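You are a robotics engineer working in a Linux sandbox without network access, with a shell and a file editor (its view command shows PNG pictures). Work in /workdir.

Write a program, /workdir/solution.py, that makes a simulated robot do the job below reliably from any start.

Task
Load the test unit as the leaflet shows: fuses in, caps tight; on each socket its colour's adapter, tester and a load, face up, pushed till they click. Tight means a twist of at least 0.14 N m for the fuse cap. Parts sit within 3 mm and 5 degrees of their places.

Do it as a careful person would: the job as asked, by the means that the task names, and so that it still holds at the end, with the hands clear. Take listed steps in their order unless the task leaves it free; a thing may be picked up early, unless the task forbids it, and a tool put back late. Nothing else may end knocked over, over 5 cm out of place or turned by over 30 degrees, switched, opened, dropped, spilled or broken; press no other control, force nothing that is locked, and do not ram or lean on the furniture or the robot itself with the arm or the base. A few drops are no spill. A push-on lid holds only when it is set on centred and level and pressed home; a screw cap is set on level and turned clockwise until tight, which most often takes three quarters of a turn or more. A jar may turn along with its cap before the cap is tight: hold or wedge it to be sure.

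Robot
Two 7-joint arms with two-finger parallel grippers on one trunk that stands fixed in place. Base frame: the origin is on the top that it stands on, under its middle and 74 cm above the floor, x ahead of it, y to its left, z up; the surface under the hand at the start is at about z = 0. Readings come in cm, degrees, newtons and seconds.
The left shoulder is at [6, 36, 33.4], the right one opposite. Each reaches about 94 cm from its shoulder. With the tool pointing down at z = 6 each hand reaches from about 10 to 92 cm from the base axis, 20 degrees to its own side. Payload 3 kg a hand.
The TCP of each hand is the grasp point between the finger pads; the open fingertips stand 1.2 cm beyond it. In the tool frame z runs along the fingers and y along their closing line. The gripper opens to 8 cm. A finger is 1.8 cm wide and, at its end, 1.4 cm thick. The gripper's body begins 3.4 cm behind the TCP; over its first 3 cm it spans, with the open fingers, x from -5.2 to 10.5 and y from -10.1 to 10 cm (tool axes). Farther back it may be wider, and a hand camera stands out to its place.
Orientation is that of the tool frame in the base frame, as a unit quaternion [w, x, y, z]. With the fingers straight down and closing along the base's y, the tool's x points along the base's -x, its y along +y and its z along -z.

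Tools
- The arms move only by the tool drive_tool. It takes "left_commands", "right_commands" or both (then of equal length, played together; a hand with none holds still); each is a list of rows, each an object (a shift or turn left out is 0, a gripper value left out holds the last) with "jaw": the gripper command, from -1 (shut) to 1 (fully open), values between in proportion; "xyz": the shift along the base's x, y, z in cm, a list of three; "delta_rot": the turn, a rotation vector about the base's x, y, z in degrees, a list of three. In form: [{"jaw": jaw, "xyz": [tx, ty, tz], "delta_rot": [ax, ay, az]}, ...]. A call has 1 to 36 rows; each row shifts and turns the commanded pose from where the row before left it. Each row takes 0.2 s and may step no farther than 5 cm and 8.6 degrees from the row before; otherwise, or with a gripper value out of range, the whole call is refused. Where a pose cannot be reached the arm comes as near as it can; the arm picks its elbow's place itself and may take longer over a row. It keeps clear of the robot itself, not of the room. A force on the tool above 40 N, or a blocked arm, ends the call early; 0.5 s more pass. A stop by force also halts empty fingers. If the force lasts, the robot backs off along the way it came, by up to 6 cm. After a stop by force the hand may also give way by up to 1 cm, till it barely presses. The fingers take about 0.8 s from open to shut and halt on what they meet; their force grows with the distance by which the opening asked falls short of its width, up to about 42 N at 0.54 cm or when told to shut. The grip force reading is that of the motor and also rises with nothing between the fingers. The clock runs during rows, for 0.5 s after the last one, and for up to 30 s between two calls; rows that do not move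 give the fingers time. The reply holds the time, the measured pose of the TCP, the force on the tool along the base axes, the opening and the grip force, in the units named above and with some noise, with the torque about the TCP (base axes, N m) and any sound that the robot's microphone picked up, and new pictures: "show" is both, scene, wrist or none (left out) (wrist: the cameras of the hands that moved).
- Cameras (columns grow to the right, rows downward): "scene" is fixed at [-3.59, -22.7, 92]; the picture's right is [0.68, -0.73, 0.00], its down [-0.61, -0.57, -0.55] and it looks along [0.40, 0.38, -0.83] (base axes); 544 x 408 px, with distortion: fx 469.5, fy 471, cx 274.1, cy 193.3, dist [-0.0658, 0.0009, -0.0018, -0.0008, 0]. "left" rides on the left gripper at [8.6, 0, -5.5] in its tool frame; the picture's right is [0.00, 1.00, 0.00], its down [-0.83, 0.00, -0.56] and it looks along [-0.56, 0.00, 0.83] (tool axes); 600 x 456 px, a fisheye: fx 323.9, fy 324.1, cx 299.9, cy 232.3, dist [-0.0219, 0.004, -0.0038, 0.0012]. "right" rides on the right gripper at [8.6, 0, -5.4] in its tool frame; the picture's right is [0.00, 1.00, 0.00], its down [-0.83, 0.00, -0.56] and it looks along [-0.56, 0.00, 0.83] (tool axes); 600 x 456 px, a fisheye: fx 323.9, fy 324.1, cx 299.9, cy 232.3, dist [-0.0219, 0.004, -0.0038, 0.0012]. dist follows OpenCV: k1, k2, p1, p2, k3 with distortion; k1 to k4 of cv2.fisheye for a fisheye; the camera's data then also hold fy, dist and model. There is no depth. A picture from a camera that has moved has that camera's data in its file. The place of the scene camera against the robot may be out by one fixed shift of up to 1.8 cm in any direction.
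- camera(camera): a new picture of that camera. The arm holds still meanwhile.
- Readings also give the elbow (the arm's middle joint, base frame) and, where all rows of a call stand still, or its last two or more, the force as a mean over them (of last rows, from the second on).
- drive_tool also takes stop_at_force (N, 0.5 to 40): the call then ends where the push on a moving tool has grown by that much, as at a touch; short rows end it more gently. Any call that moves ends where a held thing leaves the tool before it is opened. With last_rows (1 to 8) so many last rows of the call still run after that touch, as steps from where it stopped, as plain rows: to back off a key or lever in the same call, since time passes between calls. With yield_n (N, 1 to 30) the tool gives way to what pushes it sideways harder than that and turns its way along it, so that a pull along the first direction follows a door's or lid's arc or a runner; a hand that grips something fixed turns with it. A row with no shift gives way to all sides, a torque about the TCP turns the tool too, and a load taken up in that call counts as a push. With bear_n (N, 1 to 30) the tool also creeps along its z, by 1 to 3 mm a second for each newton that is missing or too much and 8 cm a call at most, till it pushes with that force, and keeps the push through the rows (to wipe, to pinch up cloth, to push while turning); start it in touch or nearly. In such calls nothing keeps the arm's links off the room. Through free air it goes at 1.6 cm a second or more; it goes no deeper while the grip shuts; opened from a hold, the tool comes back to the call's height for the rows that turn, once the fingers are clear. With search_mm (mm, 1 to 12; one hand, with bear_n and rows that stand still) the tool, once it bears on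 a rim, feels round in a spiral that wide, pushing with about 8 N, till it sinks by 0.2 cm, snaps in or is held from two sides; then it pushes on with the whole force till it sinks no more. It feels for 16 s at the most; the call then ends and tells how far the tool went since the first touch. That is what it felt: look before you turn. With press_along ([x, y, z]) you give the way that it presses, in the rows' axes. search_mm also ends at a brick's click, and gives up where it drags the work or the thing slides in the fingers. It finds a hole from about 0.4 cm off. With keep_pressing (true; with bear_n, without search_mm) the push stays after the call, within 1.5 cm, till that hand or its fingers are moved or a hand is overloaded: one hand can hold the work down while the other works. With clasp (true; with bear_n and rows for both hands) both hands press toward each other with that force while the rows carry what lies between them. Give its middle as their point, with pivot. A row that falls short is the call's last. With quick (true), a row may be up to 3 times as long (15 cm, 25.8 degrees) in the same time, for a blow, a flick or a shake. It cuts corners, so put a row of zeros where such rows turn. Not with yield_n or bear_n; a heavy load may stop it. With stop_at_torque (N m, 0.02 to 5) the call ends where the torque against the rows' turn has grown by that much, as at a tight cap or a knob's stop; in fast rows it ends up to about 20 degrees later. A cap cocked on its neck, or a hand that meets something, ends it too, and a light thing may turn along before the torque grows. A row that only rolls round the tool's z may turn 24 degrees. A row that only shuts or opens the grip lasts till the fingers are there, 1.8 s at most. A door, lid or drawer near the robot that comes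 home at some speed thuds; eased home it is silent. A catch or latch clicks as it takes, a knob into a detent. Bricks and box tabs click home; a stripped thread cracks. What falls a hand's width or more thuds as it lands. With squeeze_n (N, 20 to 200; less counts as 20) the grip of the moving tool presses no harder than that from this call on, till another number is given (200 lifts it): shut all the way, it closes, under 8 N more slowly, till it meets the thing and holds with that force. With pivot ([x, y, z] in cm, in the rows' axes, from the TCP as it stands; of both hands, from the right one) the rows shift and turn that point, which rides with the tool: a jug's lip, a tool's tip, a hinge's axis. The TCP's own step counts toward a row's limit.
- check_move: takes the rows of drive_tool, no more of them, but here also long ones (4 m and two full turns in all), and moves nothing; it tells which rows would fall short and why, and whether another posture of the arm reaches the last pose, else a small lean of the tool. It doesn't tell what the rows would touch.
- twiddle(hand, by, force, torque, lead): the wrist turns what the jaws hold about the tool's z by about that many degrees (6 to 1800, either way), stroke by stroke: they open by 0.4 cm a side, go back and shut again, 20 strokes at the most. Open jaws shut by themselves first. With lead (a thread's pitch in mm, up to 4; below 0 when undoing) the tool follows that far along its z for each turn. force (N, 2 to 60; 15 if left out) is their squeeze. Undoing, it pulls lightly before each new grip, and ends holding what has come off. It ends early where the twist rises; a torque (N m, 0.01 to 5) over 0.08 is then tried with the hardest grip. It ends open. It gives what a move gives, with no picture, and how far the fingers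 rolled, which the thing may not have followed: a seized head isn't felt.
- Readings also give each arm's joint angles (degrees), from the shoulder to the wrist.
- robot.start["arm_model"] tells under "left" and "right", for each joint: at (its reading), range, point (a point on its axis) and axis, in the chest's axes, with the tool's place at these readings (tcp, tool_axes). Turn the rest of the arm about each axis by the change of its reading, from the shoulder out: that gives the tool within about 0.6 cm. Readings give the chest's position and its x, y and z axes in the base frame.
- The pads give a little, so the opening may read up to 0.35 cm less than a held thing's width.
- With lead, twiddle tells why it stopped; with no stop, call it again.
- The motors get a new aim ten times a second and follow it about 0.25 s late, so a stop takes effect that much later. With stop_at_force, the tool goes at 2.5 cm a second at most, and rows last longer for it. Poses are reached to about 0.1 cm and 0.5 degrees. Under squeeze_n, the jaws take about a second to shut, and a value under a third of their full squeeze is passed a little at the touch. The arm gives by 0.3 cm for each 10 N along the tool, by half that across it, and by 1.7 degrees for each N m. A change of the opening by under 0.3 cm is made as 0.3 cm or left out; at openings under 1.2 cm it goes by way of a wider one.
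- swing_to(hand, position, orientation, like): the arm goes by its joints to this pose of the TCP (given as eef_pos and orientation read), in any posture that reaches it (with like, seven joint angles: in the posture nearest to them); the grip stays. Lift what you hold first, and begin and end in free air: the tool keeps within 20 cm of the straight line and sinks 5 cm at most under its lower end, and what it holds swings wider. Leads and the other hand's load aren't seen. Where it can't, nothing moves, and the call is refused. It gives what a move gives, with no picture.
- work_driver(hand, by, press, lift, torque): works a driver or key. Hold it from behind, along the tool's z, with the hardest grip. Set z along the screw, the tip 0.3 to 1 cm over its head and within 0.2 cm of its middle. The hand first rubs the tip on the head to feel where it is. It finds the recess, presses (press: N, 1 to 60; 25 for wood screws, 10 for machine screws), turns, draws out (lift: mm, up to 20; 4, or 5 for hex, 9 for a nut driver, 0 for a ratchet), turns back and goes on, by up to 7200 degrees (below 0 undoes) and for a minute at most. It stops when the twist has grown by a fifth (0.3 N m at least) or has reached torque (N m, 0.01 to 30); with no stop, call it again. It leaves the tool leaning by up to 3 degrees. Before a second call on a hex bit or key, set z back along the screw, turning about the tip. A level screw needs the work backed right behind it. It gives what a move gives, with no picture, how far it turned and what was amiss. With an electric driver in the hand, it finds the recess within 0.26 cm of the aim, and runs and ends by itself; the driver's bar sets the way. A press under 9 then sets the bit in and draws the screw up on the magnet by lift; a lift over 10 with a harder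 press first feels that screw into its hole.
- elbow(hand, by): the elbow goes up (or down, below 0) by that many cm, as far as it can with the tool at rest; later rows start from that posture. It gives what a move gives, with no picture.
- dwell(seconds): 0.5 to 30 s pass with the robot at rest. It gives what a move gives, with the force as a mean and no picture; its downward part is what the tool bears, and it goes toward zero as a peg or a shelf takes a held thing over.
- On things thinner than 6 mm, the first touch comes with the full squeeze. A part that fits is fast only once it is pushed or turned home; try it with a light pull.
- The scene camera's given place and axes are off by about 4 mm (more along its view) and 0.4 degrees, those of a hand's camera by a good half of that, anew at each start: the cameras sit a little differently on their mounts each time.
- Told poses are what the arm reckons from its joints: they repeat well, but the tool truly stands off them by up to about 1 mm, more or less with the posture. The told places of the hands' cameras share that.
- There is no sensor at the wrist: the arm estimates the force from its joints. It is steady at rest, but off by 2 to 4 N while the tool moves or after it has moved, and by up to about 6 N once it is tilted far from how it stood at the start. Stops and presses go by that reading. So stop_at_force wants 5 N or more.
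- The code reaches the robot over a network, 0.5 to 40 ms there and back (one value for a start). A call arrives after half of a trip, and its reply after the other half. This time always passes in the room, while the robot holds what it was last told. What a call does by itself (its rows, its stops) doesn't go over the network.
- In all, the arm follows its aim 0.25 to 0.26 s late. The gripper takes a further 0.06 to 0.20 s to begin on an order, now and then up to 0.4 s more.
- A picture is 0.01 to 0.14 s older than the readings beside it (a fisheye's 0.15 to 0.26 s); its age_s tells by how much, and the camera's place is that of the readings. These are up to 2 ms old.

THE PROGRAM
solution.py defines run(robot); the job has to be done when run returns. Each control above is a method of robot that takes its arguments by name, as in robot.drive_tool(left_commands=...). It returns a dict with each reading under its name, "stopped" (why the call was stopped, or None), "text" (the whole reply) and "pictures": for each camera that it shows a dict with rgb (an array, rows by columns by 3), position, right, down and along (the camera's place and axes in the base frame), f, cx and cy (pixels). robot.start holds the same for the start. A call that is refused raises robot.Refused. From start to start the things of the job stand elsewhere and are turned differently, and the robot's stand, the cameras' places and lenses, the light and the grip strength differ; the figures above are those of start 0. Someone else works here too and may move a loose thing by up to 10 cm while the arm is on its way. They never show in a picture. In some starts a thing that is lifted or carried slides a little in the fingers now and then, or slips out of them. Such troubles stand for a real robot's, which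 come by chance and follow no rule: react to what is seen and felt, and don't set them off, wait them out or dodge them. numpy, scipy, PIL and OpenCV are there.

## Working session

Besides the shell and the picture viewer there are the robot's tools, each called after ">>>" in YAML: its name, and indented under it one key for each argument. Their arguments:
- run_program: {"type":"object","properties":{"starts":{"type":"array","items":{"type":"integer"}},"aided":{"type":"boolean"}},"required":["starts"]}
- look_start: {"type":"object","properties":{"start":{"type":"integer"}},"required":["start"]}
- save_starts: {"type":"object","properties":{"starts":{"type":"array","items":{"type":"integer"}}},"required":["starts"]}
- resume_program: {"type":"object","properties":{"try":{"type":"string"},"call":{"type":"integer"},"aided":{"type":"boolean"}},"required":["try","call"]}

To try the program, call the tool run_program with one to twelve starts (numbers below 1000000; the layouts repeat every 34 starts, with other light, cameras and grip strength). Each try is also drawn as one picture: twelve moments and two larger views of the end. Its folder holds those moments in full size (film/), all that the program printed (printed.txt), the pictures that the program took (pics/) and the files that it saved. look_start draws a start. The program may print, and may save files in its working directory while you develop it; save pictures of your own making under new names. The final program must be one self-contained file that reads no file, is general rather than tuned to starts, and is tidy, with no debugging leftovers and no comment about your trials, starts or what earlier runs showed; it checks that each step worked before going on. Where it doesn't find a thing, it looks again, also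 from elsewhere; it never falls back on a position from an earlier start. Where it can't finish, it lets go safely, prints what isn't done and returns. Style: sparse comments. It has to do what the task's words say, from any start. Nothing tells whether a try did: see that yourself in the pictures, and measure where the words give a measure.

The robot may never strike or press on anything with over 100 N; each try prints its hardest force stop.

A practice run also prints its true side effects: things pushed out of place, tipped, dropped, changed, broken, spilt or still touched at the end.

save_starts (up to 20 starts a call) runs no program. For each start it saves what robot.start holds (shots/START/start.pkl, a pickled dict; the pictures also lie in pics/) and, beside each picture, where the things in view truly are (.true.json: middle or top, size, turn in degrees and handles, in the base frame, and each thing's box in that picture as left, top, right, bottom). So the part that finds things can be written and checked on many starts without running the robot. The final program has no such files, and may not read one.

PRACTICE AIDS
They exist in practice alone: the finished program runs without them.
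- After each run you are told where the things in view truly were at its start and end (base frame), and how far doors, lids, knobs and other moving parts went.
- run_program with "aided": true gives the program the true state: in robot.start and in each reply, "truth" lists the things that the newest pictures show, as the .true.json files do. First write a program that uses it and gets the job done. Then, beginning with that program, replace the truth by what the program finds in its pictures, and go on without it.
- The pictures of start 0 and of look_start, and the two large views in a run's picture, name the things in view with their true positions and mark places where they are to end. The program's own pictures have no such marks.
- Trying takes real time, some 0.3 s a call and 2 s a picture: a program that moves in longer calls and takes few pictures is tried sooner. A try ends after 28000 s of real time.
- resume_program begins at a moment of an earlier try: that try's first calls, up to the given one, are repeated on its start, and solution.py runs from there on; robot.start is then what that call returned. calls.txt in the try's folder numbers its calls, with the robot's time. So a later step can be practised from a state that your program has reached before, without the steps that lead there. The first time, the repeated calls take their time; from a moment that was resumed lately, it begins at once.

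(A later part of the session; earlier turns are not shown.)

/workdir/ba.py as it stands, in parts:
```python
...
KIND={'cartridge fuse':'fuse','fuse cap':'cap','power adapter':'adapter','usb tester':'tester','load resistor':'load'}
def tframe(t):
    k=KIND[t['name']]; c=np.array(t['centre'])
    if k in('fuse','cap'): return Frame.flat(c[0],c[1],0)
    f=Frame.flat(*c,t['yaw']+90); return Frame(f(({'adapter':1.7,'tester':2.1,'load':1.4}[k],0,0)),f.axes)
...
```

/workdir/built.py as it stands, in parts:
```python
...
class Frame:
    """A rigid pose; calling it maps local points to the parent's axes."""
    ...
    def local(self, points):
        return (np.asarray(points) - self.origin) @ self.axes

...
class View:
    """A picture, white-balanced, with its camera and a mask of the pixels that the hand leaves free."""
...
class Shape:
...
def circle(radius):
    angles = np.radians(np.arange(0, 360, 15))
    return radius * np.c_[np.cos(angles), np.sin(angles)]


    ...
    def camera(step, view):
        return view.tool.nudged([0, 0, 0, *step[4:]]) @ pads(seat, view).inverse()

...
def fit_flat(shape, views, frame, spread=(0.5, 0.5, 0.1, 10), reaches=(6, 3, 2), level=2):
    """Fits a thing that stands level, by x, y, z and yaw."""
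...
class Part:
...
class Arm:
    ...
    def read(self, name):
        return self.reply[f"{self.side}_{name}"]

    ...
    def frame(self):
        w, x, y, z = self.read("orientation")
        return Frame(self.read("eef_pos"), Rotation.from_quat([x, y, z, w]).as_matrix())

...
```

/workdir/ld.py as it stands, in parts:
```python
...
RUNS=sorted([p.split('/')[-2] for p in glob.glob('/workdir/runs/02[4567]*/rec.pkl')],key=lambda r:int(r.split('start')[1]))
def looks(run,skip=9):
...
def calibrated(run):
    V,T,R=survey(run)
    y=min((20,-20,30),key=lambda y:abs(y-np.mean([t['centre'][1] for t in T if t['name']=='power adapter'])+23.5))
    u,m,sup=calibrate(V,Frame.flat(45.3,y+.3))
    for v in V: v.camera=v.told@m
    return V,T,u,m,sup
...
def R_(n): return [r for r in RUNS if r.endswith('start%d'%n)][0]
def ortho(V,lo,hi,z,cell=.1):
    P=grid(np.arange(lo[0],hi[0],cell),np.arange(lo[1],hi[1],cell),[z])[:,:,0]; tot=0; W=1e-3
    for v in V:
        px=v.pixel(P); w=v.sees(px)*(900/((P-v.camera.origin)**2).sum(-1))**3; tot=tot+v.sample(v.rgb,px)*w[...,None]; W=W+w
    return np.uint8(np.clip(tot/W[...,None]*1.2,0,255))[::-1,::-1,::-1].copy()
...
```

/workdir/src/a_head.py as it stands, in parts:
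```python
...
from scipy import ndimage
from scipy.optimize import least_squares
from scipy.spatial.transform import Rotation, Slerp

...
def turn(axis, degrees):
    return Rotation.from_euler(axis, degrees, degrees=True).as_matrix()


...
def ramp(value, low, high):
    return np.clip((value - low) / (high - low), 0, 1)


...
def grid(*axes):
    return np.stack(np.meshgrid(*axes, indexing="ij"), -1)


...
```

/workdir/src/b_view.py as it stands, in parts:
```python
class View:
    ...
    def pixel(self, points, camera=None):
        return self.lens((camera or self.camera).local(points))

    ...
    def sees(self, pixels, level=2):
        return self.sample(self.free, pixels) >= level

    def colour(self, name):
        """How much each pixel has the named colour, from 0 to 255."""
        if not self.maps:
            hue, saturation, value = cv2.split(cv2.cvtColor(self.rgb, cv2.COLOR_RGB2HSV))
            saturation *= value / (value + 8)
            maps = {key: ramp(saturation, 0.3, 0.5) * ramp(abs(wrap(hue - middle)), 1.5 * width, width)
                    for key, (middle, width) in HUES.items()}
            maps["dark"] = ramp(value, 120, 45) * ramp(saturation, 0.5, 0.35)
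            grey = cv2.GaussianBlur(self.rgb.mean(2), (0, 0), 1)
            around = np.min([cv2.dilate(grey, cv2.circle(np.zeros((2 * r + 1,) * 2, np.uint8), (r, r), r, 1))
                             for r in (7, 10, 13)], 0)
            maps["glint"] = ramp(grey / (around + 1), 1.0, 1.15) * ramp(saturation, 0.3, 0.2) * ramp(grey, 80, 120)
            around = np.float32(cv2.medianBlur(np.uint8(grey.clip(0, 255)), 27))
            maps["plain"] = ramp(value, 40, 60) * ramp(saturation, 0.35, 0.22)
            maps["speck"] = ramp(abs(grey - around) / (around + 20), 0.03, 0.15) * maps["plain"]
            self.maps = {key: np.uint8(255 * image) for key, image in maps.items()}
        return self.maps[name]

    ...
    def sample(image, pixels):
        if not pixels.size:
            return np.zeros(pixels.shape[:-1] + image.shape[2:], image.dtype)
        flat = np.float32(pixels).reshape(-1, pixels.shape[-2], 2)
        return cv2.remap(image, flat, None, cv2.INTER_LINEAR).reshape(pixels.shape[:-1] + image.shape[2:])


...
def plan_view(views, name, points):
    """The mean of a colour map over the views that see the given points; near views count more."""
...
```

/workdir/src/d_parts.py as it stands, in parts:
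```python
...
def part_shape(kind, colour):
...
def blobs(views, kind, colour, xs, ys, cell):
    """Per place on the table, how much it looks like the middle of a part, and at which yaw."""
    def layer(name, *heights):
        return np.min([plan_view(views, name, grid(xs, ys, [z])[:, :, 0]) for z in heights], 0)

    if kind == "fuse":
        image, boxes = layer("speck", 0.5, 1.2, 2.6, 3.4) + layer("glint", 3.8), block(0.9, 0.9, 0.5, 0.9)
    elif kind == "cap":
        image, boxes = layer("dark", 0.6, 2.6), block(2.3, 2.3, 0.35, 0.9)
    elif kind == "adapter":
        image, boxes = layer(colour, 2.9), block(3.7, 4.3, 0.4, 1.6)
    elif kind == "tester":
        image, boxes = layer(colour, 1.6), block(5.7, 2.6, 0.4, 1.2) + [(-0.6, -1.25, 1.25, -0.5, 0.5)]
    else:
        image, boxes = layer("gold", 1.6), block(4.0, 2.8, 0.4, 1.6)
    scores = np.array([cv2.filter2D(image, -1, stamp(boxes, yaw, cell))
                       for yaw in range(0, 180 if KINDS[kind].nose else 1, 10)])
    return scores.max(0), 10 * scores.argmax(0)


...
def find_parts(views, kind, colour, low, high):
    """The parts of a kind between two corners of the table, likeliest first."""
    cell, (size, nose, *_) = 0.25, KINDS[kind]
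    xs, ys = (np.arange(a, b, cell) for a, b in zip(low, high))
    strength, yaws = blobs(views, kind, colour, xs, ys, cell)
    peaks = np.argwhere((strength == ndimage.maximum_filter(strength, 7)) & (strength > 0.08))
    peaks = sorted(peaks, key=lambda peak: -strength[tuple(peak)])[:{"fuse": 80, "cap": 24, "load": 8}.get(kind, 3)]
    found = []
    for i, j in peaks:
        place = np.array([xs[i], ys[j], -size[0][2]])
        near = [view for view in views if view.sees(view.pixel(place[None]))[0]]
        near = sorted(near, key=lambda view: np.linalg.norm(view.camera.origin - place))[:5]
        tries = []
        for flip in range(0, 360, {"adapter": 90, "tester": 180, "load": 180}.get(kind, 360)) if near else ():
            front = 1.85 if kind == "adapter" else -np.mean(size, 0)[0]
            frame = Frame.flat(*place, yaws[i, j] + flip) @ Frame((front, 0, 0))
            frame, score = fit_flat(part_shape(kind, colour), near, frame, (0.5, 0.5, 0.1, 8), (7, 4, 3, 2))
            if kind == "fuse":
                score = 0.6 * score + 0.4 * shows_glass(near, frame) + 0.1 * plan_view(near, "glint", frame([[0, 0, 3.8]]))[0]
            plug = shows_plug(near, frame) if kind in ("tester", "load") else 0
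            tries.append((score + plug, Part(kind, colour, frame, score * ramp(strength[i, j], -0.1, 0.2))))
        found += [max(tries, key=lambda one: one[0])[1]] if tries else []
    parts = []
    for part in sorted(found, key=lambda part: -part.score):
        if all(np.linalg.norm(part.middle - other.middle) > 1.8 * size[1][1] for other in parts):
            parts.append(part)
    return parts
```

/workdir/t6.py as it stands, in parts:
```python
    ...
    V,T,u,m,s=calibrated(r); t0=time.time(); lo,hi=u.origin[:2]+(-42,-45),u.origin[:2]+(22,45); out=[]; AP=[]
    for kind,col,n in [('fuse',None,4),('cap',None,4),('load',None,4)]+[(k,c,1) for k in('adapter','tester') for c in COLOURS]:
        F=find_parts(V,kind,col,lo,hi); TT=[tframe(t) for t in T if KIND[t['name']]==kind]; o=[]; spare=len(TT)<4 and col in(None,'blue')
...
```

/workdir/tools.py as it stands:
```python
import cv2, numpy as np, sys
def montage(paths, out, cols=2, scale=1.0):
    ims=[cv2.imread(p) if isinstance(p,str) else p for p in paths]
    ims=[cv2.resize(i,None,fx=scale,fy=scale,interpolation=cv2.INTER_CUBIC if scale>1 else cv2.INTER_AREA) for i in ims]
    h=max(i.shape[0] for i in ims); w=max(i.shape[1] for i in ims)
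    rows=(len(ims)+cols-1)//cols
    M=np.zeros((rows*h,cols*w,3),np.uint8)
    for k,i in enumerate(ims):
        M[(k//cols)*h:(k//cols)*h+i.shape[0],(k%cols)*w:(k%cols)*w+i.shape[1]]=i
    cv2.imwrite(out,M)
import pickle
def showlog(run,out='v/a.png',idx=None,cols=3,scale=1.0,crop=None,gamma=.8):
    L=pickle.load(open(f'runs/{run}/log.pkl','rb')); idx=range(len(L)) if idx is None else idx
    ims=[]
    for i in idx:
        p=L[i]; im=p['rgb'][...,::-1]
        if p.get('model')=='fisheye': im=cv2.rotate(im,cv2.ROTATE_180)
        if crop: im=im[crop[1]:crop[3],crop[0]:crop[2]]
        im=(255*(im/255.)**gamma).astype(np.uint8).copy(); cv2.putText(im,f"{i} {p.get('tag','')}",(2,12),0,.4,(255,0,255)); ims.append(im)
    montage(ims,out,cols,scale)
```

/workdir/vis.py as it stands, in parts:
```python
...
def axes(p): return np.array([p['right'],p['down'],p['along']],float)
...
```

View /workdir/v/a.png

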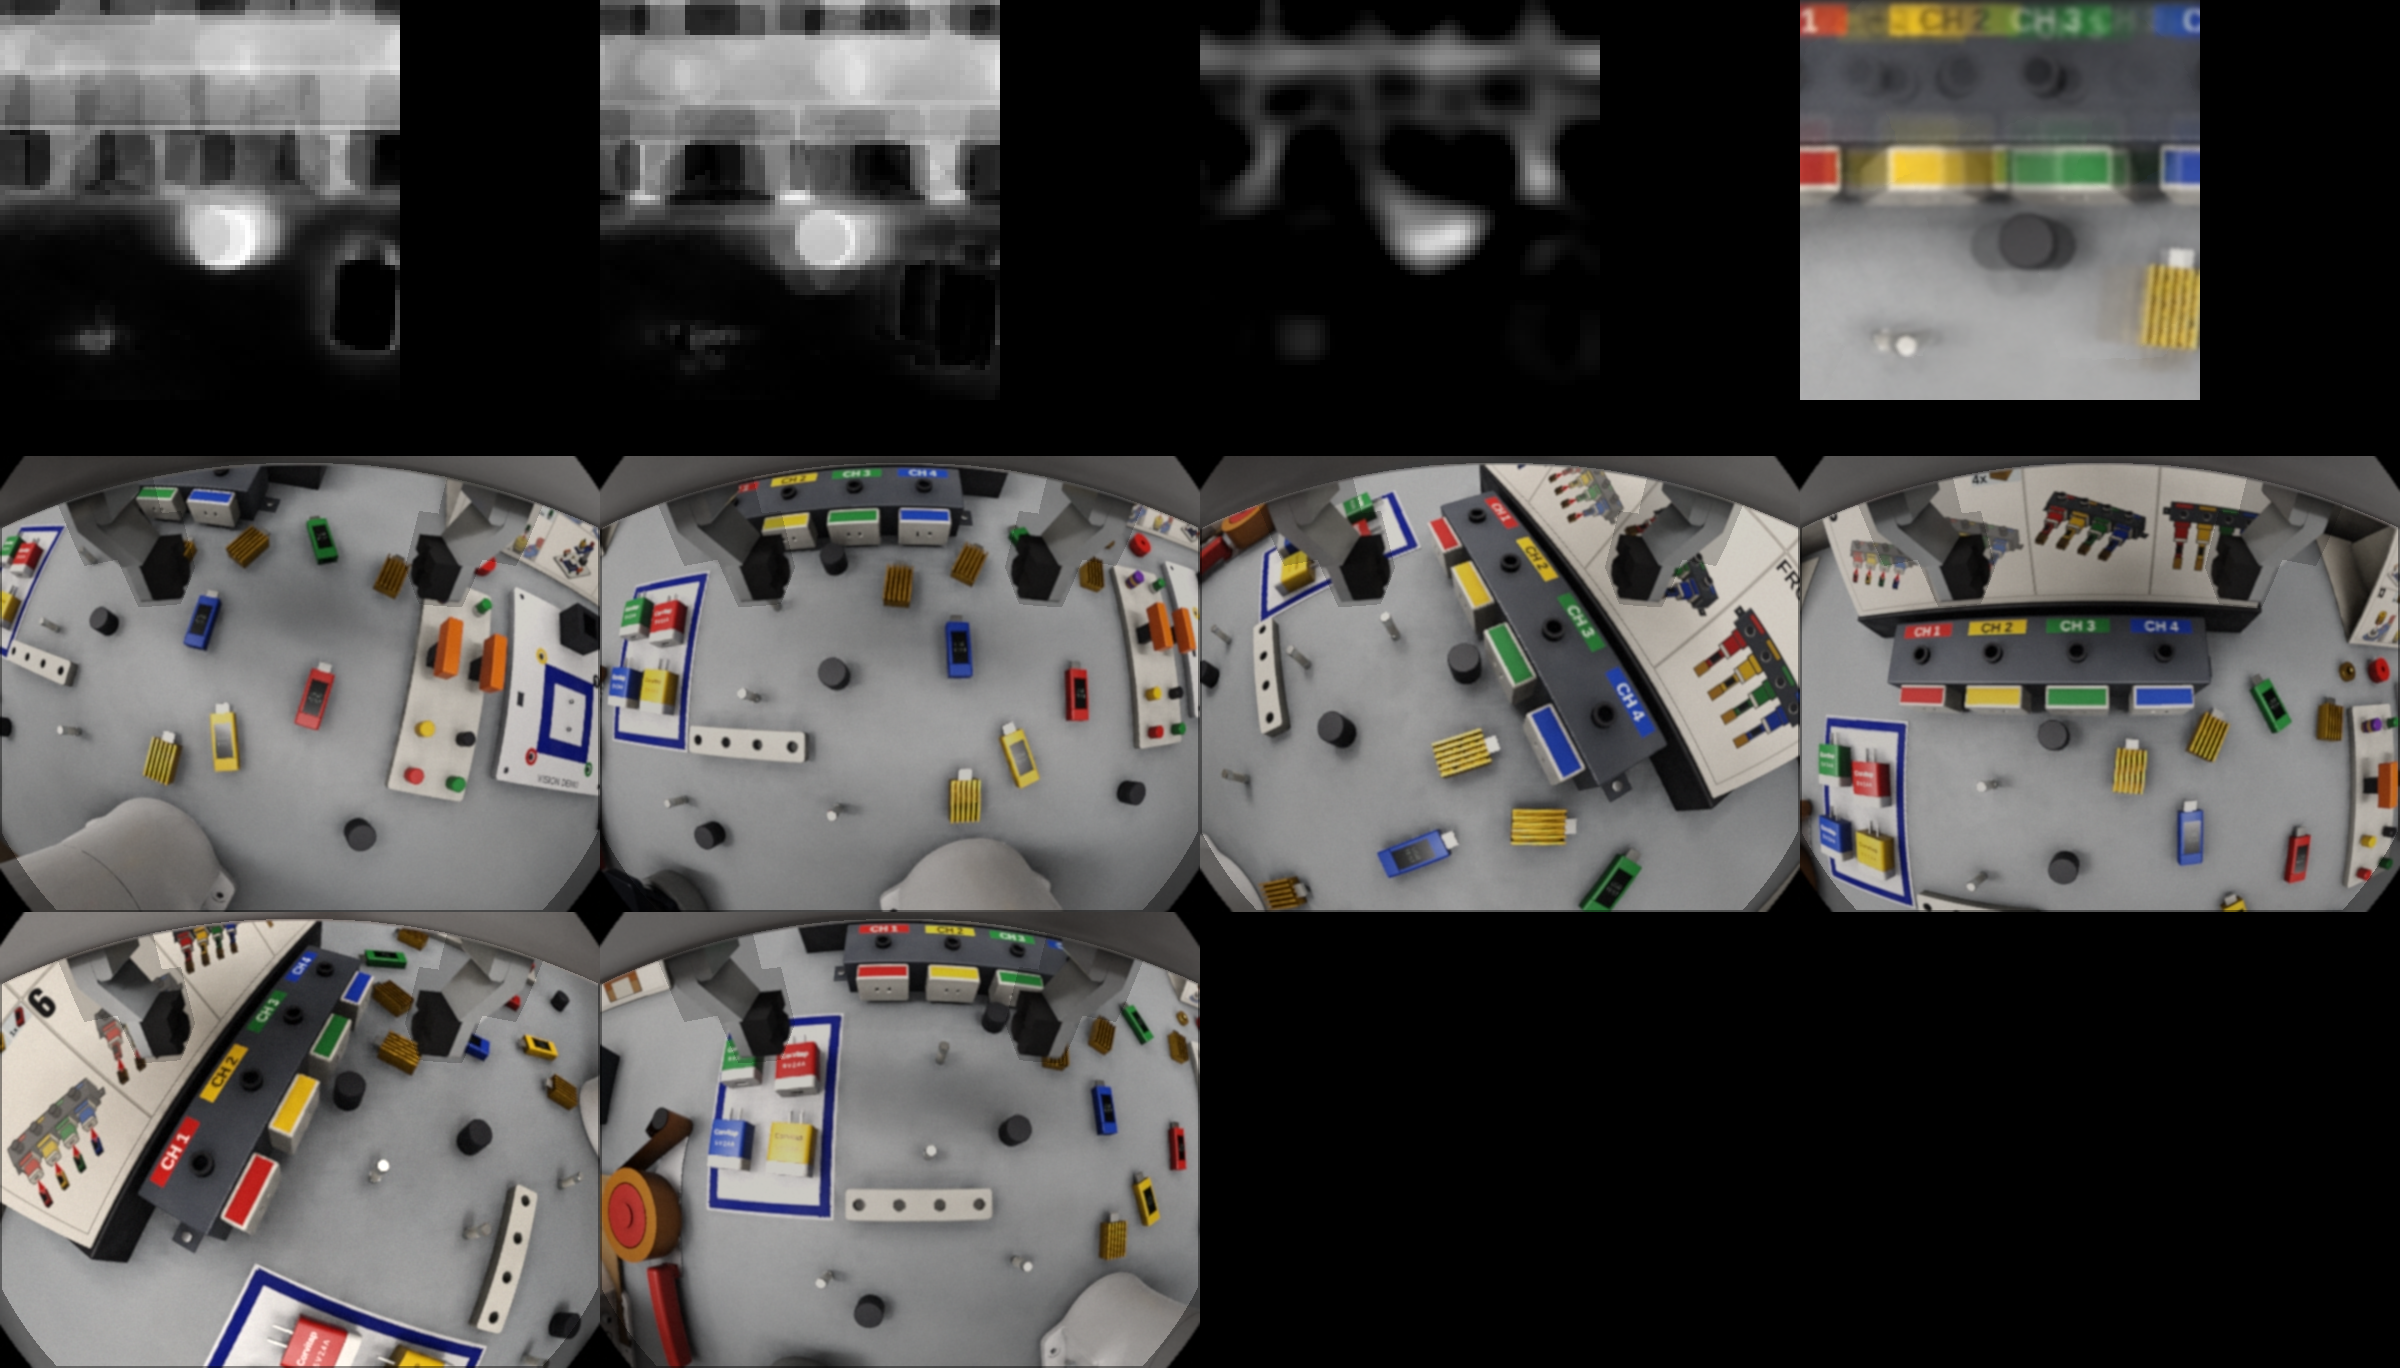

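```bash
cd /workdir; sed -i 's/ramp(value, 120, 45) \* ramp(saturation, 0.5, 0.35)/ramp(value, 115, 75) * ramp(saturation, 0.5, 0.35)/' src/b_view.py
sed -i 's/layer("dark", 0.6, 2.6), block(2.3, 2.3, 0.35, 0.9)/layer("dark", 0.6, 2.6) ** 4, block(2.3, 2.3, 0.35, 0.9)/' src/d_parts.py
sed "s/\[('fuse',None,4),('cap',None,4),('load',None,4)\]+\[(k,c,1) for k in('adapter','tester') for c in COLOURS\]/[('cap',None,4)]/; /pickle.dump/d" t6.py > t6c.py; python3 t6c.py | tr '\n' ';'
```

```text
0 c 90/40 1s;1 c 63/46 1s;2 c 84/39 1s;3 c 95/53 1s;4 c 38/38 1s;5 c 74/36 1s;6 c 96/45 1s;7 c 91/47 1s;8 c 94/43 1s;9 c 90/41 1s;10 c 37/30 1s;11 c 85/49 1s;12 c 84/44 1s;13 c 76/38 1s;14 c 88/42 1s;15 c 40/40 1s;16 c 84/42 1s;17 c 82/43 1s;18 c 63/43 1s;19 c 78/44 1s;20 c 88/42 1s;21 c 90/44 1s;22 c 83/42 1s;23 c 93/38 1s;24 c 88/43 1s;25 c 85/51 1s;26 c 86/42 1s;27 c 73/36 1s;28 c 90/46 1s;29 c 86/43 1s;30 c 90/38 1s;31 c 91/39 1s;32 c 79/42 1s;33 c 76/41 1s;
```

```bash
cd /workdir; for p in 2; do sed -i "s/layer(\"dark\", 0.6, 2.6) \*\* [0-9]/layer(\"dark\", 0.6, 2.6) ** $p/" src/d_parts.py; python3 t6c.py 1 4 10 15 17 18 | tr '\n' ';'; done; cat > t10.py <<'E'
from ld import *
for n in (1,4,10,15,18):
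    V,T,u,m,s=calibrated(R_(n)); print(n,[(str(u.local(f.origin)[:2]),round(s,2)) for k,c,f,s in pickle.load(open('det/%s.pkl'%R_(n),'rb'))[0] if k=='cap'])
    print('   ',[(str(u.local(p.frame.origin)[:2]),round(float(p.score),2)) for p in find_parts(V,'cap',None,u.origin[:2]+(-42,-45),u.origin[:2]+(22,45))[:5]])
E
python3 t10.py
```

```text
1 c 63/46 1s;4 c 43/38 1s;10 c 58/37 1s;15 c 93/41 1s;17 c 82/43 1s;18 c 63/48 1s;1 [('[-30.72 -21.46]', np.float32(0.94)), ('[-30.55  -3.3 ]', np.float32(0.93)), ('[ 7.18 29.92]', np.float32(0.91)), ('[16.73 27.89]', np.float32(0.63))]
    [('[-30.72 -21.46]', 0.94), ('[-30.55  -3.3 ]', 0.93), ('[ 7.18 29.92]', 0.91), ('[16.73 27.89]', 0.63), ('[ 9.81 44.89]', 0.46)]
4 [('[ 4.36 24.94]', np.float32(0.96)), ('[ -3.33 -31.12]', np.float32(0.9)), ('[-15.13  -1.88]', np.float32(0.83)), ('[-8.27 32.8 ]', np.float32(0.74))]
    [('[ 4.36 24.94]', 0.96), ('[ -3.33 -31.12]', 0.9), ('[-15.13  -1.88]', 0.83), ('[-16.54  35.83]', 0.43), ('[-40.    17.47]', 0.38)]
10 [('[ -5.86 -10.26]', np.float32(0.98)), ('[-5.14 36.21]', np.float32(0.95)), ('[-16.66   5.91]', np.float32(0.94)), ('[15.81 25.49]', np.float32(0.58))]
    [('[ -5.86 -10.26]', 0.98), ('[-5.13 36.21]', 0.95), ('[-16.66   5.91]', 0.94), ('[15.81 25.49]', 0.58), ('[ 10.5  -21.12]', 0.37)]
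15 [('[-4.91 39.45]', np.float32(1.0)), ('[-10.59   1.85]', np.float32(0.95)), ('[-10.57   6.4 ]', np.float32(0.95)), ('[ 3.4  23.84]', np.float32(0.93))]
    [('[-4.91 39.45]', 1.0), ('[-10.59   1.85]', 0.96), ('[-10.57   6.4 ]', 0.95), ('[ 3.4  23.84]', 0.93), ('[-42.23  22.17]', 0.41)]
18 [('[-14.1    7.56]', np.float32(0.88)), ('[-7.01 12.35]', np.float32(0.85)), ('[-32.53  20.51]', np.float32(0.74)), ('[ 7.11 37.56]', np.float32(0.63))]
    [('[-14.1    7.56]', 0.88), ('[-7.01 12.35]', 0.85), ('[-32.53  20.51]', 0.74), ('[ 7.11 37.56]', 0.63), ('[-38.9  -30.04]', 0.48)]
```

```bash
cd /workdir; sed -i "s/layer(\"dark\", 0.6, 2.6) \*\* [0-9]/layer(\"dark\", 0.6, 2.6)/" src/d_parts.py; sed -i 's/ramp(value, 115, 75) \* ramp(saturation, 0.5, 0.35)/ramp(value, 120, 45) * ramp(saturation, 0.5, 0.35)/' src/b_view.py
python3 - <<'E'
s=open('/workdir/src/d_parts.py').read()
s=s.replace("""            frame, score = fit_flat(part_shape(kind, colour), near, frame, (0.5, 0.5, 0.1, 8), (7, 4, 3, 2))
""","""            frame, score = fit_flat(part_shape(kind, colour), near, frame, (0.5, 0.5, 0.1, 8),
                                    (14, 9, 5, 3, 2) if kind == "cap" else (7, 4, 3, 2))
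""")
open('/workdir/src/d_parts.py','w').write(s)
E
python3 t6c.py | tr '\n' ';'
```

```text
0 c 91/43 1s;1 c 62/44 1s;2 c 84/40 1s;3 c 94/51 1s;4 c 74/43 1s;5 c 73/41 1s;6 c 96/48 1s;7 c 91/46 1s;8 c 94/44 1s;9 c 91/45 1s;10 c 59/46 1s;11 c 85/42 1s;12 c 84/50 1s;13 c 75/36 1s;14 c 85/45 1s;15 c 93/41 1s;16 c 85/45 1s;17 c 82/41 1s;18 c 63/46 1s;19 c 79/44 1s;20 c 88/43 1s;21 c 91/43 1s;22 c 83/42 1s;23 c 93/42 1s;24 c 87/45 1s;25 c 85/43 1s;26 c 86/42 1s;27 c 74/40 1s;28 c 91/46 1s;29 c 87/43 1s;30 c 89/36 1s;31 c 90/40 1s;32 c 79/45 1s;33 c 79/41 1s;
```

```bash
cd /workdir; python3 t6.py > v/t6.txt 2>&1 & 
cd /workdir; cat > t11.py <<'E'
from ld import *
from ba import KIND,tframe
import os
for n in range(1,14):
    r=R_(n)
    if not r.startswith(('024','025')): continue
    AP,u,m=pickle.load(open('det/%s.pkl'%r,'rb')); P=[Part(*a) for a in AP]; out=[]
    for pic,tool,w,tr in looks(r):
        if abs(tool.origin[2]-6.3)>.3: continue
        p=min(P,key=lambda p:np.linalg.norm(p.frame(p.grip)[:2]-tool.origin[:2]))
        if np.linalg.norm(p.frame(p.grip)[:2]-tool.origin[:2])>1: continue
        v=View(pic,w,m); f,s=fit_flat(p.shape,[v],p.frame,(.3,.3,.04,3),(12,7,4,3,2))
        t=min(tr,key=lambda t:np.linalg.norm(tframe(t).origin[:2]-p.frame.origin[:2])); e=tframe(t).origin-f.origin
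        # blank test: same shape a bit aside
        b=max(fit_flat(p.shape,[v],Frame(d)@p.frame,(.3,.3,.04,3),(12,7,4,3,2))[1] for d in [tool.axes[:,0]*k for k in ((7,) if p.nose else (4,6))])
        out.append('%s %.2f(%.2f) d%s e%s'%(p.kind[0],s,b,p.frame.local(f.origin).round(2),e[:2].round(2)))
    print(n,' | '.join(out))
E
sleep 1; python3 t11.py
```

```text
1 f 0.89(0.12) d[-0.14  0.09  0.01] e[0.08 0.01] | f 0.83(0.22) d[-0.05  0.03  0.  ] e[0.03 0.02] | a 0.83(0.20) d[-0.19 -0.    0.04] e[0.23 0.03] | t 0.96(0.00) d[-0.14  0.11 -0.02] e[ 0.03 -0.04] | l 0.20(0.00) d[ 0.   -0.01 -0.  ] e[-1.34  5.74]
2 f 0.81(0.09) d[-0.09 -0.14  0.  ] e[0.07 0.1 ] | f 0.79(0.27) d[-0.18 -0.07 -0.  ] e[0.05 0.05] | c 0.83(0.05) d[-0.13 -0.1  -0.02] e[0.07 0.02] | a 0.94(0.08) d[-0.2  -0.18  0.01] e[0.18 0.05] | l 0.87(0.00) d[-0.11  0.05  0.02] e[-0.05 -0.07]
3 f 0.73(0.16) d[-0.03  0.11  0.01] e[-0.03  0.02] | f 0.73(0.14) d[-0.09  0.14  0.01] e[0.01 0.  ] | c 0.78(0.06) d[-0.1   0.18 -0.02] e[ 0.09 -0.02] | a 0.89(0.09) d[-0.15  0.07 -0.01] e[0.11 0.03] | t 0.98(0.00) d[-0.16  0.02  0.01] e[0.01 0.12] | l 0.95(0.00) d[-0.2   0.1  -0.01] e[0.06 0.13]
4 f 0.78(0.12) d[-0.06 -0.1   0.  ] e[ 0.01 -0.09] | a 0.77(0.01) d[-0.06 -0.26  0.05] e[ 0.1 -0.1]
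5 f 0.67(0.14) d[-0.12 -0.14  0.  ] e[ 0.16 -0.14] | t 0.98(0.00) d[-0.09 -0.15  0.02] e[-0.   -0.18] | a 0.77(0.15) d[-0.26 -0.13 -0.01] e[ 0.43 -0.2 ] | t 0.98(0.00) d[-0.03 -0.13  0.02] e[-0.05 -0.2 ] | t 0.94(0.00) d[ 0.   -0.16  0.02] e[-0.09 -0.18] | l 0.98(0.00) d[-0.09 -0.17 -0.01] e[ 0.09 -0.16]
6 c 0.79(0.02) d[ 0.03  0.09 -0.02] e[0.12 0.03] | t 0.97(0.03) d[-0.03  0.08 -0.01] e[ 0.08 -0.08] | l 0.97(0.00) d[-0.02  0.06  0.  ] e[ 0.07 -0.07] | c 0.79(0.05) d[0.08 0.11 0.01] e[ 0.11 -0.01]
7 a 0.87(0.09) d[-0.02  0.15  0.07] e[0.01 0.01] | l 0.91(0.03) d[-0.13  0.12 -0.04] e[-0.   -0.03]
8 
9 f 0.82(0.13) d[ 0.01  0.1  -0.  ] e[ 0.02 -0.03] | a 0.88(0.19) d[-0.01  0.04  0.02] e[0.14 0.08] | l 0.96(0.12) d[-0.01  0.1   0.01] e[-0.08  0.03] | c 0.81(0.03) d[ 0.01  0.11 -0.02] e[0.07 0.03]
10 f 0.82(0.14) d[ 0.08 -0.12  0.01] e[-0.13  0.08] | l 0.97(0.00) d[-0.12 -0.14  0.  ] e[-5.14  7.61] | t 0.86(0.11) d[-0.09 -0.2   0.05] e[-0.09  0.08] | a 0.93(0.28) d[-0.24 -0.2  -0.06] e[ 0.15 -0.06]
11 f 0.90(0.10) d[-0.05  0.09  0.01] e[-0.03 -0.02] | f 0.91(0.10) d[-0.15  0.03  0.  ] e[-0.02  0.05] | a 0.90(0.01) d[-0.03  0.02  0.01] e[-0.03 -0.02]
12 f 0.85(0.27) d[ 0.05 -0.06  0.01] e[ 0.13 -0.02] | c 0.79(0.09) d[ 0.07 -0.07 -0.02] e[0.11 0.03] | a 0.89(0.08) d[ 0.02 -0.06 -0.02] e[0.25 0.01] | l 0.98(0.15) d[ 0.03 -0.04  0.02] e[-0.   -0.03]
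13 f 0.76(0.06) d[-0.12 -0.08  0.01] e[-0.03 -0.04] | a 0.78(0.20) d[-0.31 -0.01 -0.03] e[ 0.21 -0.14] | t 0.96(0.00) d[-0.18 -0.04  0.04] e[-0.19 -0.01] | l 0.92(0.00) d[-0.23 -0.14  0.01] e[-0.15  0.05]
```

```bash
cd /workdir; python3 - <<'E'
s=open('/workdir/src/a_head.py').read()
s=s.replace('''    return Rotation.from_euler(axis, degrees, degrees=True).as_matrix()
''','''    c, s = np.cos(np.radians(degrees)), np.sin(np.radians(degrees))
    return np.array([[c, 0, s], [0, 1, 0], [-s, 0, c]] if axis == "y" else [[c, -s, 0], [s, c, 0], [0, 0, 1]])
''').replace("from scipy.optimize import least_squares\n","")
open('/workdir/src/a_head.py','w').write(s)
s=open('/workdir/src/b_view.py').read()
s=s.replace('''            self.maps = {key''','''            maps["bare"] = ramp(saturation, 0.2, 0.12) * ramp(abs(value - 130), 60, 45) * (1 - maps["speck"])
            self.maps = {key''')
open('/workdir/src/b_view.py','w').write(s)
E
grep -n 'turn("x"' src/*; cat > src/e_room.py <<'E'
def height_map(views, xs, ys):
    """How high things stand on the table: at a thing's own height, its edges fall together in all views."""
    def sights(z):
        points = np.float32(grid(xs, ys, [z])[:, :, 0])
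        for view in views:
            pixels, near = view.pixel(points), 1100 / ((points - view.camera.origin) ** 2).sum(-1)
            yield pixels, np.float32(cv2.erode(np.uint8(view.sees(pixels)), np.ones((3, 3))) * np.minimum(1, near ** 2))

    levels, layers = np.arange(0, 13, 0.6), []
    best = [np.zeros(view.free.shape, np.float32) for view in views]
    for z in levels:
        seen, total, alone = list(sights(z)), 0, 0
        for view, (pixels, weight) in zip(views, seen):
            image = np.log(cv2.GaussianBlur(view.sample(view.rgb, pixels), (0, 0), 0.7) + 25)
            slope = np.dstack([cv2.Sobel(image, -1, 1, 0), cv2.Sobel(image, -1, 0, 1)])
            slope *= (weight / np.sqrt((slope ** 2).sum(2) + 1))[..., None]
            total, alone = total + slope, alone + (slope ** 2).sum(2)
        pairs = sum(weight for _, weight in seen) ** 2 - sum(weight ** 2 for _, weight in seen)
        layers.append(cv2.GaussianBlur(((total ** 2).sum(2) - alone) / (pairs + 0.3), (0, 0), 1))
        for image, (pixels, weight) in zip(best, seen):
            some = (weight > 0) & (layers[-1] > 0.1)
            np.maximum.at(image, tuple(np.int32(pixels[some] + 0.5).T[::-1]), layers[-1][some])
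    best, height = [cv2.dilate(image, np.ones((3, 3))) for image in best], np.zeros(layers[0].shape)
    for z, layer in zip(levels, layers):
        seen = list(sights(z))
        rival = sum(weight * View.sample(image, pixels) for image, (pixels, weight) in zip(best, seen))
        height[layer > np.maximum(0.35, 0.9 * rival / (sum(weight for _, weight in seen) + 1e-3))] = z
    return height
E
cat > t12.py <<'E'
from ld import *
ims=[]
for n in map(int,sys.argv[1:]):
    V,T,u,m,s=calibrated(R_(n)); lo,hi=u.origin[:2]+(-42,-54),u.origin[:2]+(24,54); xs,ys=(np.arange(a,b,.35) for a,b in zip(lo,hi))
    t=time.time(); h=height_map(V,xs,ys); b=plan_view(V,'bare',grid(xs,ys,[0])[:,:,0]); print(time.time()-t)
    o=ortho(V,lo,hi,0,.35/3)
    im=cv2.applyColorMap(np.uint8(h*19),cv2.COLORMAP_TURBO)*(h>0)[...,None]
    im2=im*(b<.6)[...,None]; im2[(b>.6)]=70
    ims+=[o]+[cv2.resize(np.uint8(i)[::-1,::-1],None,fx=3,fy=3,interpolation=0) for i in(im,im2)]
montage(ims,'v/a.png',3,.7)
E
python3 t12.py 0 17 4; cat v/t6.txt | grep -c .; grep '!\|MISS' v/t6.txt
```

```text
3.7663986682891846
3.6512136459350586
3.7774336338043213
8
```

View /workdir/v/a.png

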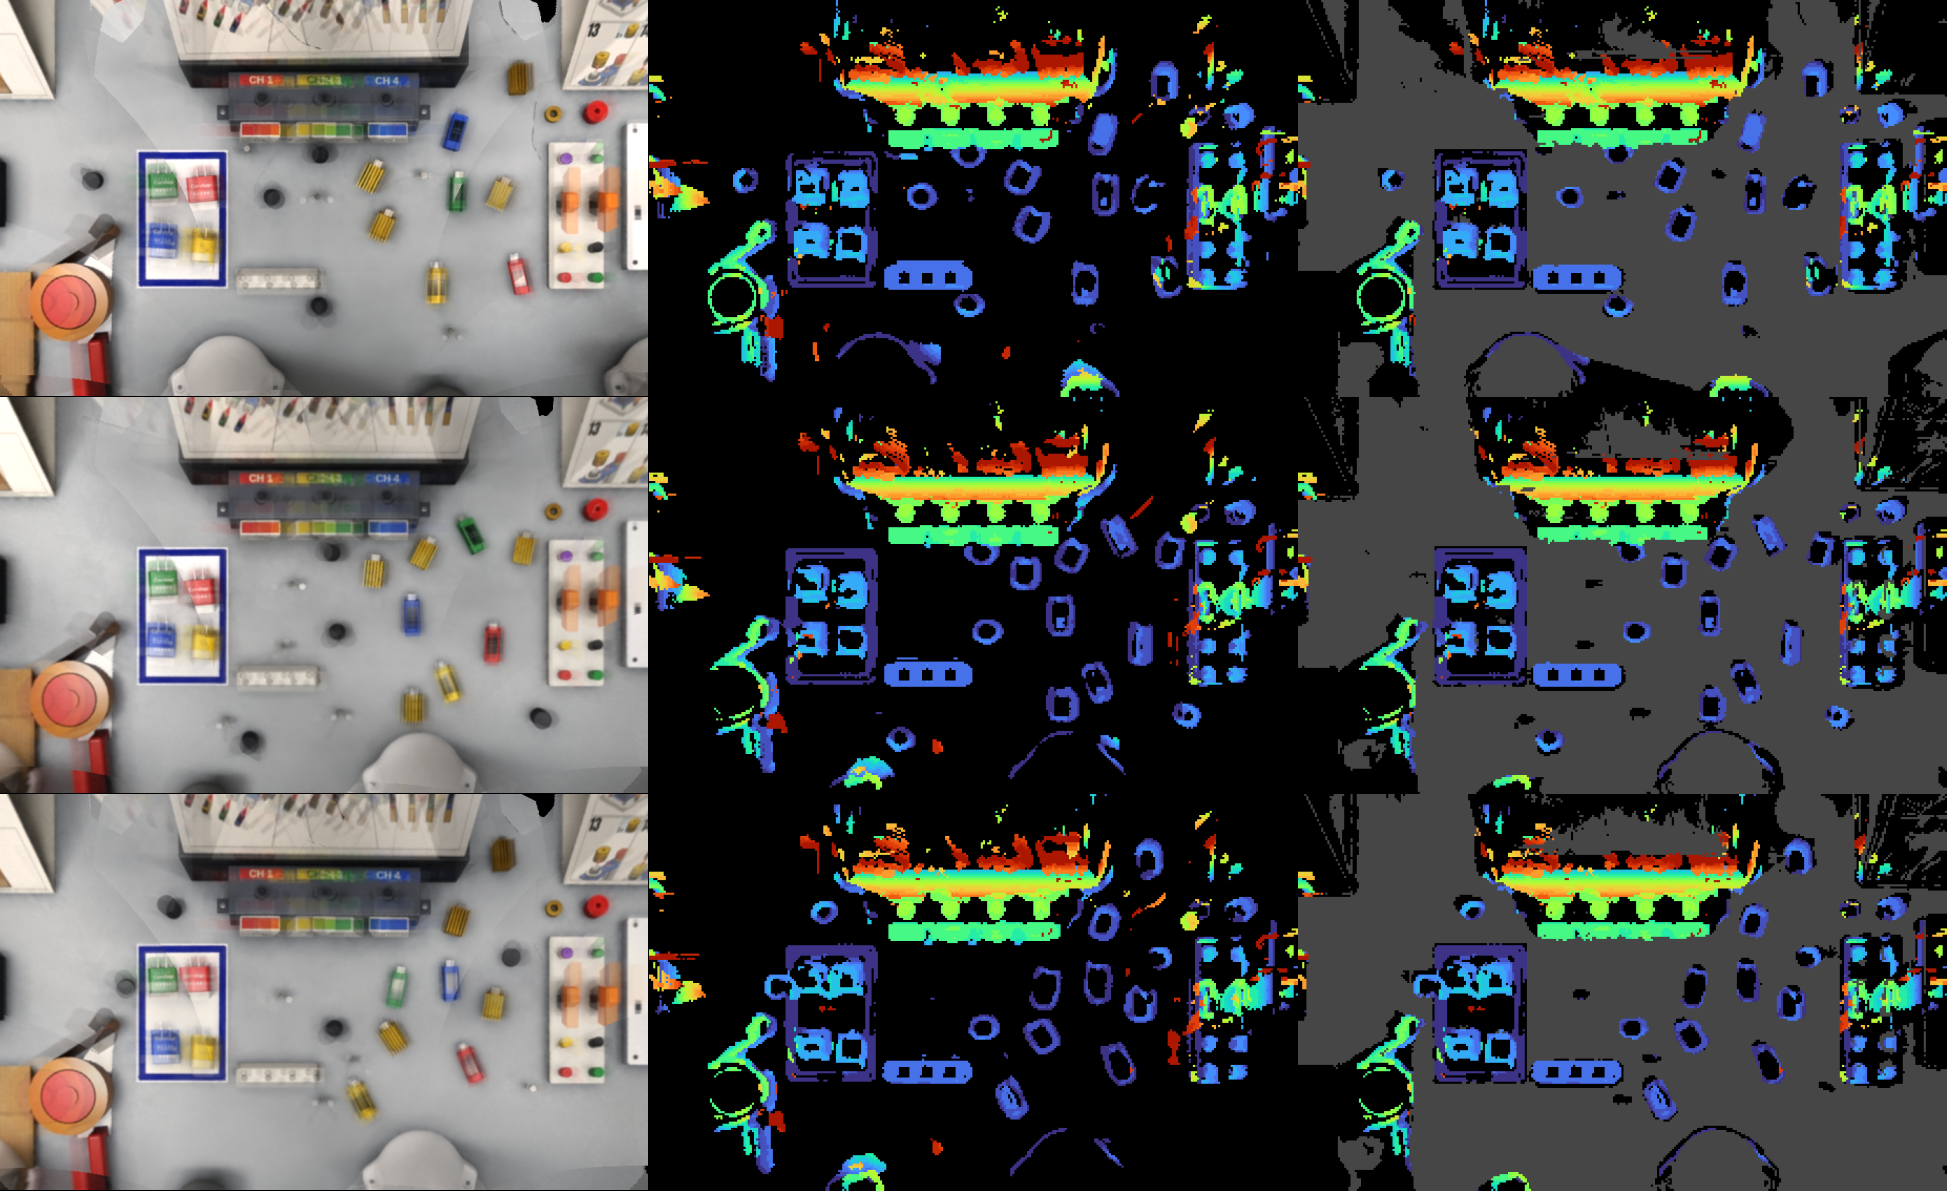

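```bash
cd /workdir; sleep 200; cat v/t6.txt | grep -c .; grep '!\|MISS' v/t6.txt; cat > t13.py <<'E'
from ld import *
for r in RUNS:
    AP,u,m=pickle.load(open('det/%s.pkl'%r,'rb')); P=[Part(*a) for a in AP]
    o=['%s(%.0f,%.0f)%s'%(p.kind[0],*u.local(p.middle)[:2],'%+.0f'%p.frame.yaw if p.nose else '') for p in P if u.local(p.middle)[0]>2 or abs(u.local(p.middle)[1])>33]
    print(r[9:],u.origin[:2].round(),' '.join(o),' zs %.2f..%.2f'%tuple(np.percentile([p.frame.origin[2]+p.size[0][2] for p in P if p.kind!='adapter'],[0,100])),' ad',np.round([p.frame.origin[2]-1.4 for p in P if p.kind=='adapter'],2))
E
python3 t13.py
```

```text
34
0 [45. 20.] c(-6,38) l(10,-32)+2  zs -0.10..0.10  ad [0.29 0.27 0.26 0.24]
1 [45. 20.] f(-6,36) c(7,30) c(17,28) l(7,-25)-18  zs -0.08..0.19  ad [0.09 0.13 0.11 0.09]
2 [ 45. -20.] l(3,-21)+1  zs -0.15..0.05  ad [0.19 0.15 0.29 0.16]
3 [45. 20.] f(-5,35) c(-4,40)  zs -0.07..0.16  ad [0.19 0.19 0.25 0.21]
4 [ 45. -20.] f(-25,-34) c(4,25) l(13,-29)+4 l(3,-22)-17  zs -0.21..0.19  ad [0.22 0.15 0.35 0.25]
5 [45. 20.] c(6,25) l(-5,-33)-7 l(3,-28)+11  zs -0.11..0.14  ad [0.44 0.32 0.32 0.38]
6 [45. 20.] f(3,21) c(7,27)  zs -0.07..0.16  ad [0.2  0.24 0.18 0.19]
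7 [ 45. -20.] f(3,28) c(9,33) l(5,-30)+10  zs -0.07..0.28  ad [0.11 0.1  0.05 0.02]
8 [45. 20.] f(-2,35) c(8,29)  zs -0.06..0.30  ad [0.27 0.29 0.21 0.26]
9 [ 45. -20.] l(3,-28)-22  zs -0.01..0.12  ad [0.21 0.28 0.2  0.21]
10 [45. 20.] f(9,26) c(-5,36) c(16,25) l(8,-26)-23 l(3,-34)+3  zs -0.14..0.20  ad [0.31 0.25 0.36 0.23]
11 [ 45. -20.] l(3,-22)+1  zs -0.14..0.14  ad [0.14 0.15 0.16 0.1 ]
12 [ 45. -20.] f(-6,35)  zs -0.06..0.17  ad [0.21 0.3  0.28 0.22]
13 [45. 20.] c(3,30) c(13,27)  zs -0.11..0.22  ad [0.24 0.22 0.36 0.22]
14 [ 45. -20.] l(10,-32)-29 l(3,-22)+7 l(-5,-34)-2 t(-20,-33)-10  zs -0.02..0.16  ad [0.18 0.2  0.16 0.16]
15 [ 45. -20.] c(-5,39) c(3,24) l(7,-31)+9 l(-10,-33)-1  zs -0.03..0.11  ad [0.24 0.29 0.29 0.23]
16 [ 45. -20.] c(15,32) c(3,27)  zs -0.12..0.12  ad [0.2  0.19 0.19 0.14]
17 [ 45. -20.] c(-29,-36) l(-2,-33)-12  zs -0.17..0.09  ad [0.26 0.22 0.35 0.26]
18 [45. 30.] c(7,38) l(3,-33)+28  zs -0.05..0.20  ad [0.26 0.14 0.41 0.16]
19 [45. 20.] l(6,-32)-34  zs -0.06..0.08  ad [0.23 0.27 0.26 0.17]
20 [45. 20.] c(8,32) c(-1,39) l(10,-33)+16  zs -0.08..0.19  ad [0.29 0.26 0.29 0.31]
21 [45. 30.] c(11,33)  zs -0.04..0.26  ad [0.18 0.21 0.18 0.15]
22 [ 45. -20.] c(10,26) l(-2,-34)-11 l(2,-26)-21  zs -0.17..0.16  ad [0.17 0.23 0.37 0.26]
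23 [45. 20.] f(1,34) c(8,28) l(4,-31)+1  zs -0.23..0.23  ad [0.23 0.24 0.15 0.23]
24 [ 45. -20.] f(9,29) c(0,38) l(4,-28)-11  zs -0.01..0.15  ad [0.22 0.24 0.32 0.17]
25 [45. 20.] c(12,28) l(3,-30)+16  zs -0.04..0.17  ad [0.21 0.34 0.36 0.31]
26 [45. 20.] c(9,25) c(4,26) l(9,-27)-29  zs -0.09..0.19  ad [0.25 0.24 0.24 0.17]
27 [ 45. -20.] l(-8,-33)-10 l(2,-29)-1  zs -0.19..0.09  ad [0.22 0.15 0.26 0.18]
28 [45. 20.] f(8,25) c(3,39) l(5,-22)+10 l(7,-31)-21 t(-19,-33)-11  zs -0.10..0.23  ad [0.2  0.19 0.14 0.14]
29 [ 45. -20.] l(12,-32)+23  zs -0.06..0.19  ad [0.23 0.23 0.16 0.11]
30 [ 45. -20.] f(11,33) f(5,27) c(10,26) l(5,-26)+21  zs -0.12..0.11  ad [0.21 0.19 0.22 0.16]
31 [45. 20.] f(4,25) l(10,-31)-7 l(0,-34)+1  zs -0.11..0.10  ad [0.2  0.17 0.29 0.12]
32 [45. 20.] c(9,37) l(9,-32)+16 l(2,-22)-13  zs -0.17..0.24  ad [0.13 0.15 0.07 0.08]
33 [ 45. -20.] c(10,35)  zs -0.12..0.19  ad [0.18 0.3  0.25 0.26]
```

```bash
cd /workdir; cat > t14.py <<'E'
from ld import *
ims=[]
for n in (0,17,18):
    V,T,u,m,s=calibrated(R_(n))
    for i in (0,8):
        v=V[i]; im=np.uint8(np.clip(v.rgb*1.2,0,255))[...,::-1].copy(); im=cv2.resize(im,None,fx=1.5,fy=1.5)
        for y in (-38,-22.3,22.3,45):
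            for z in range(0,31,2):
                p=v.pixel(u([[6.5+z/1.66,y,z]]))[0]*1.5; cv2.circle(im,tuple(np.int32(p).tolist()),3 if z%10==0 else 2,(255,0,255),-1)
        ims.append(cv2.rotate(im,cv2.ROTATE_180))
montage(ims,'v/a.png',2,.9)
E
python3 t14.py
```

```text
(no output)
```

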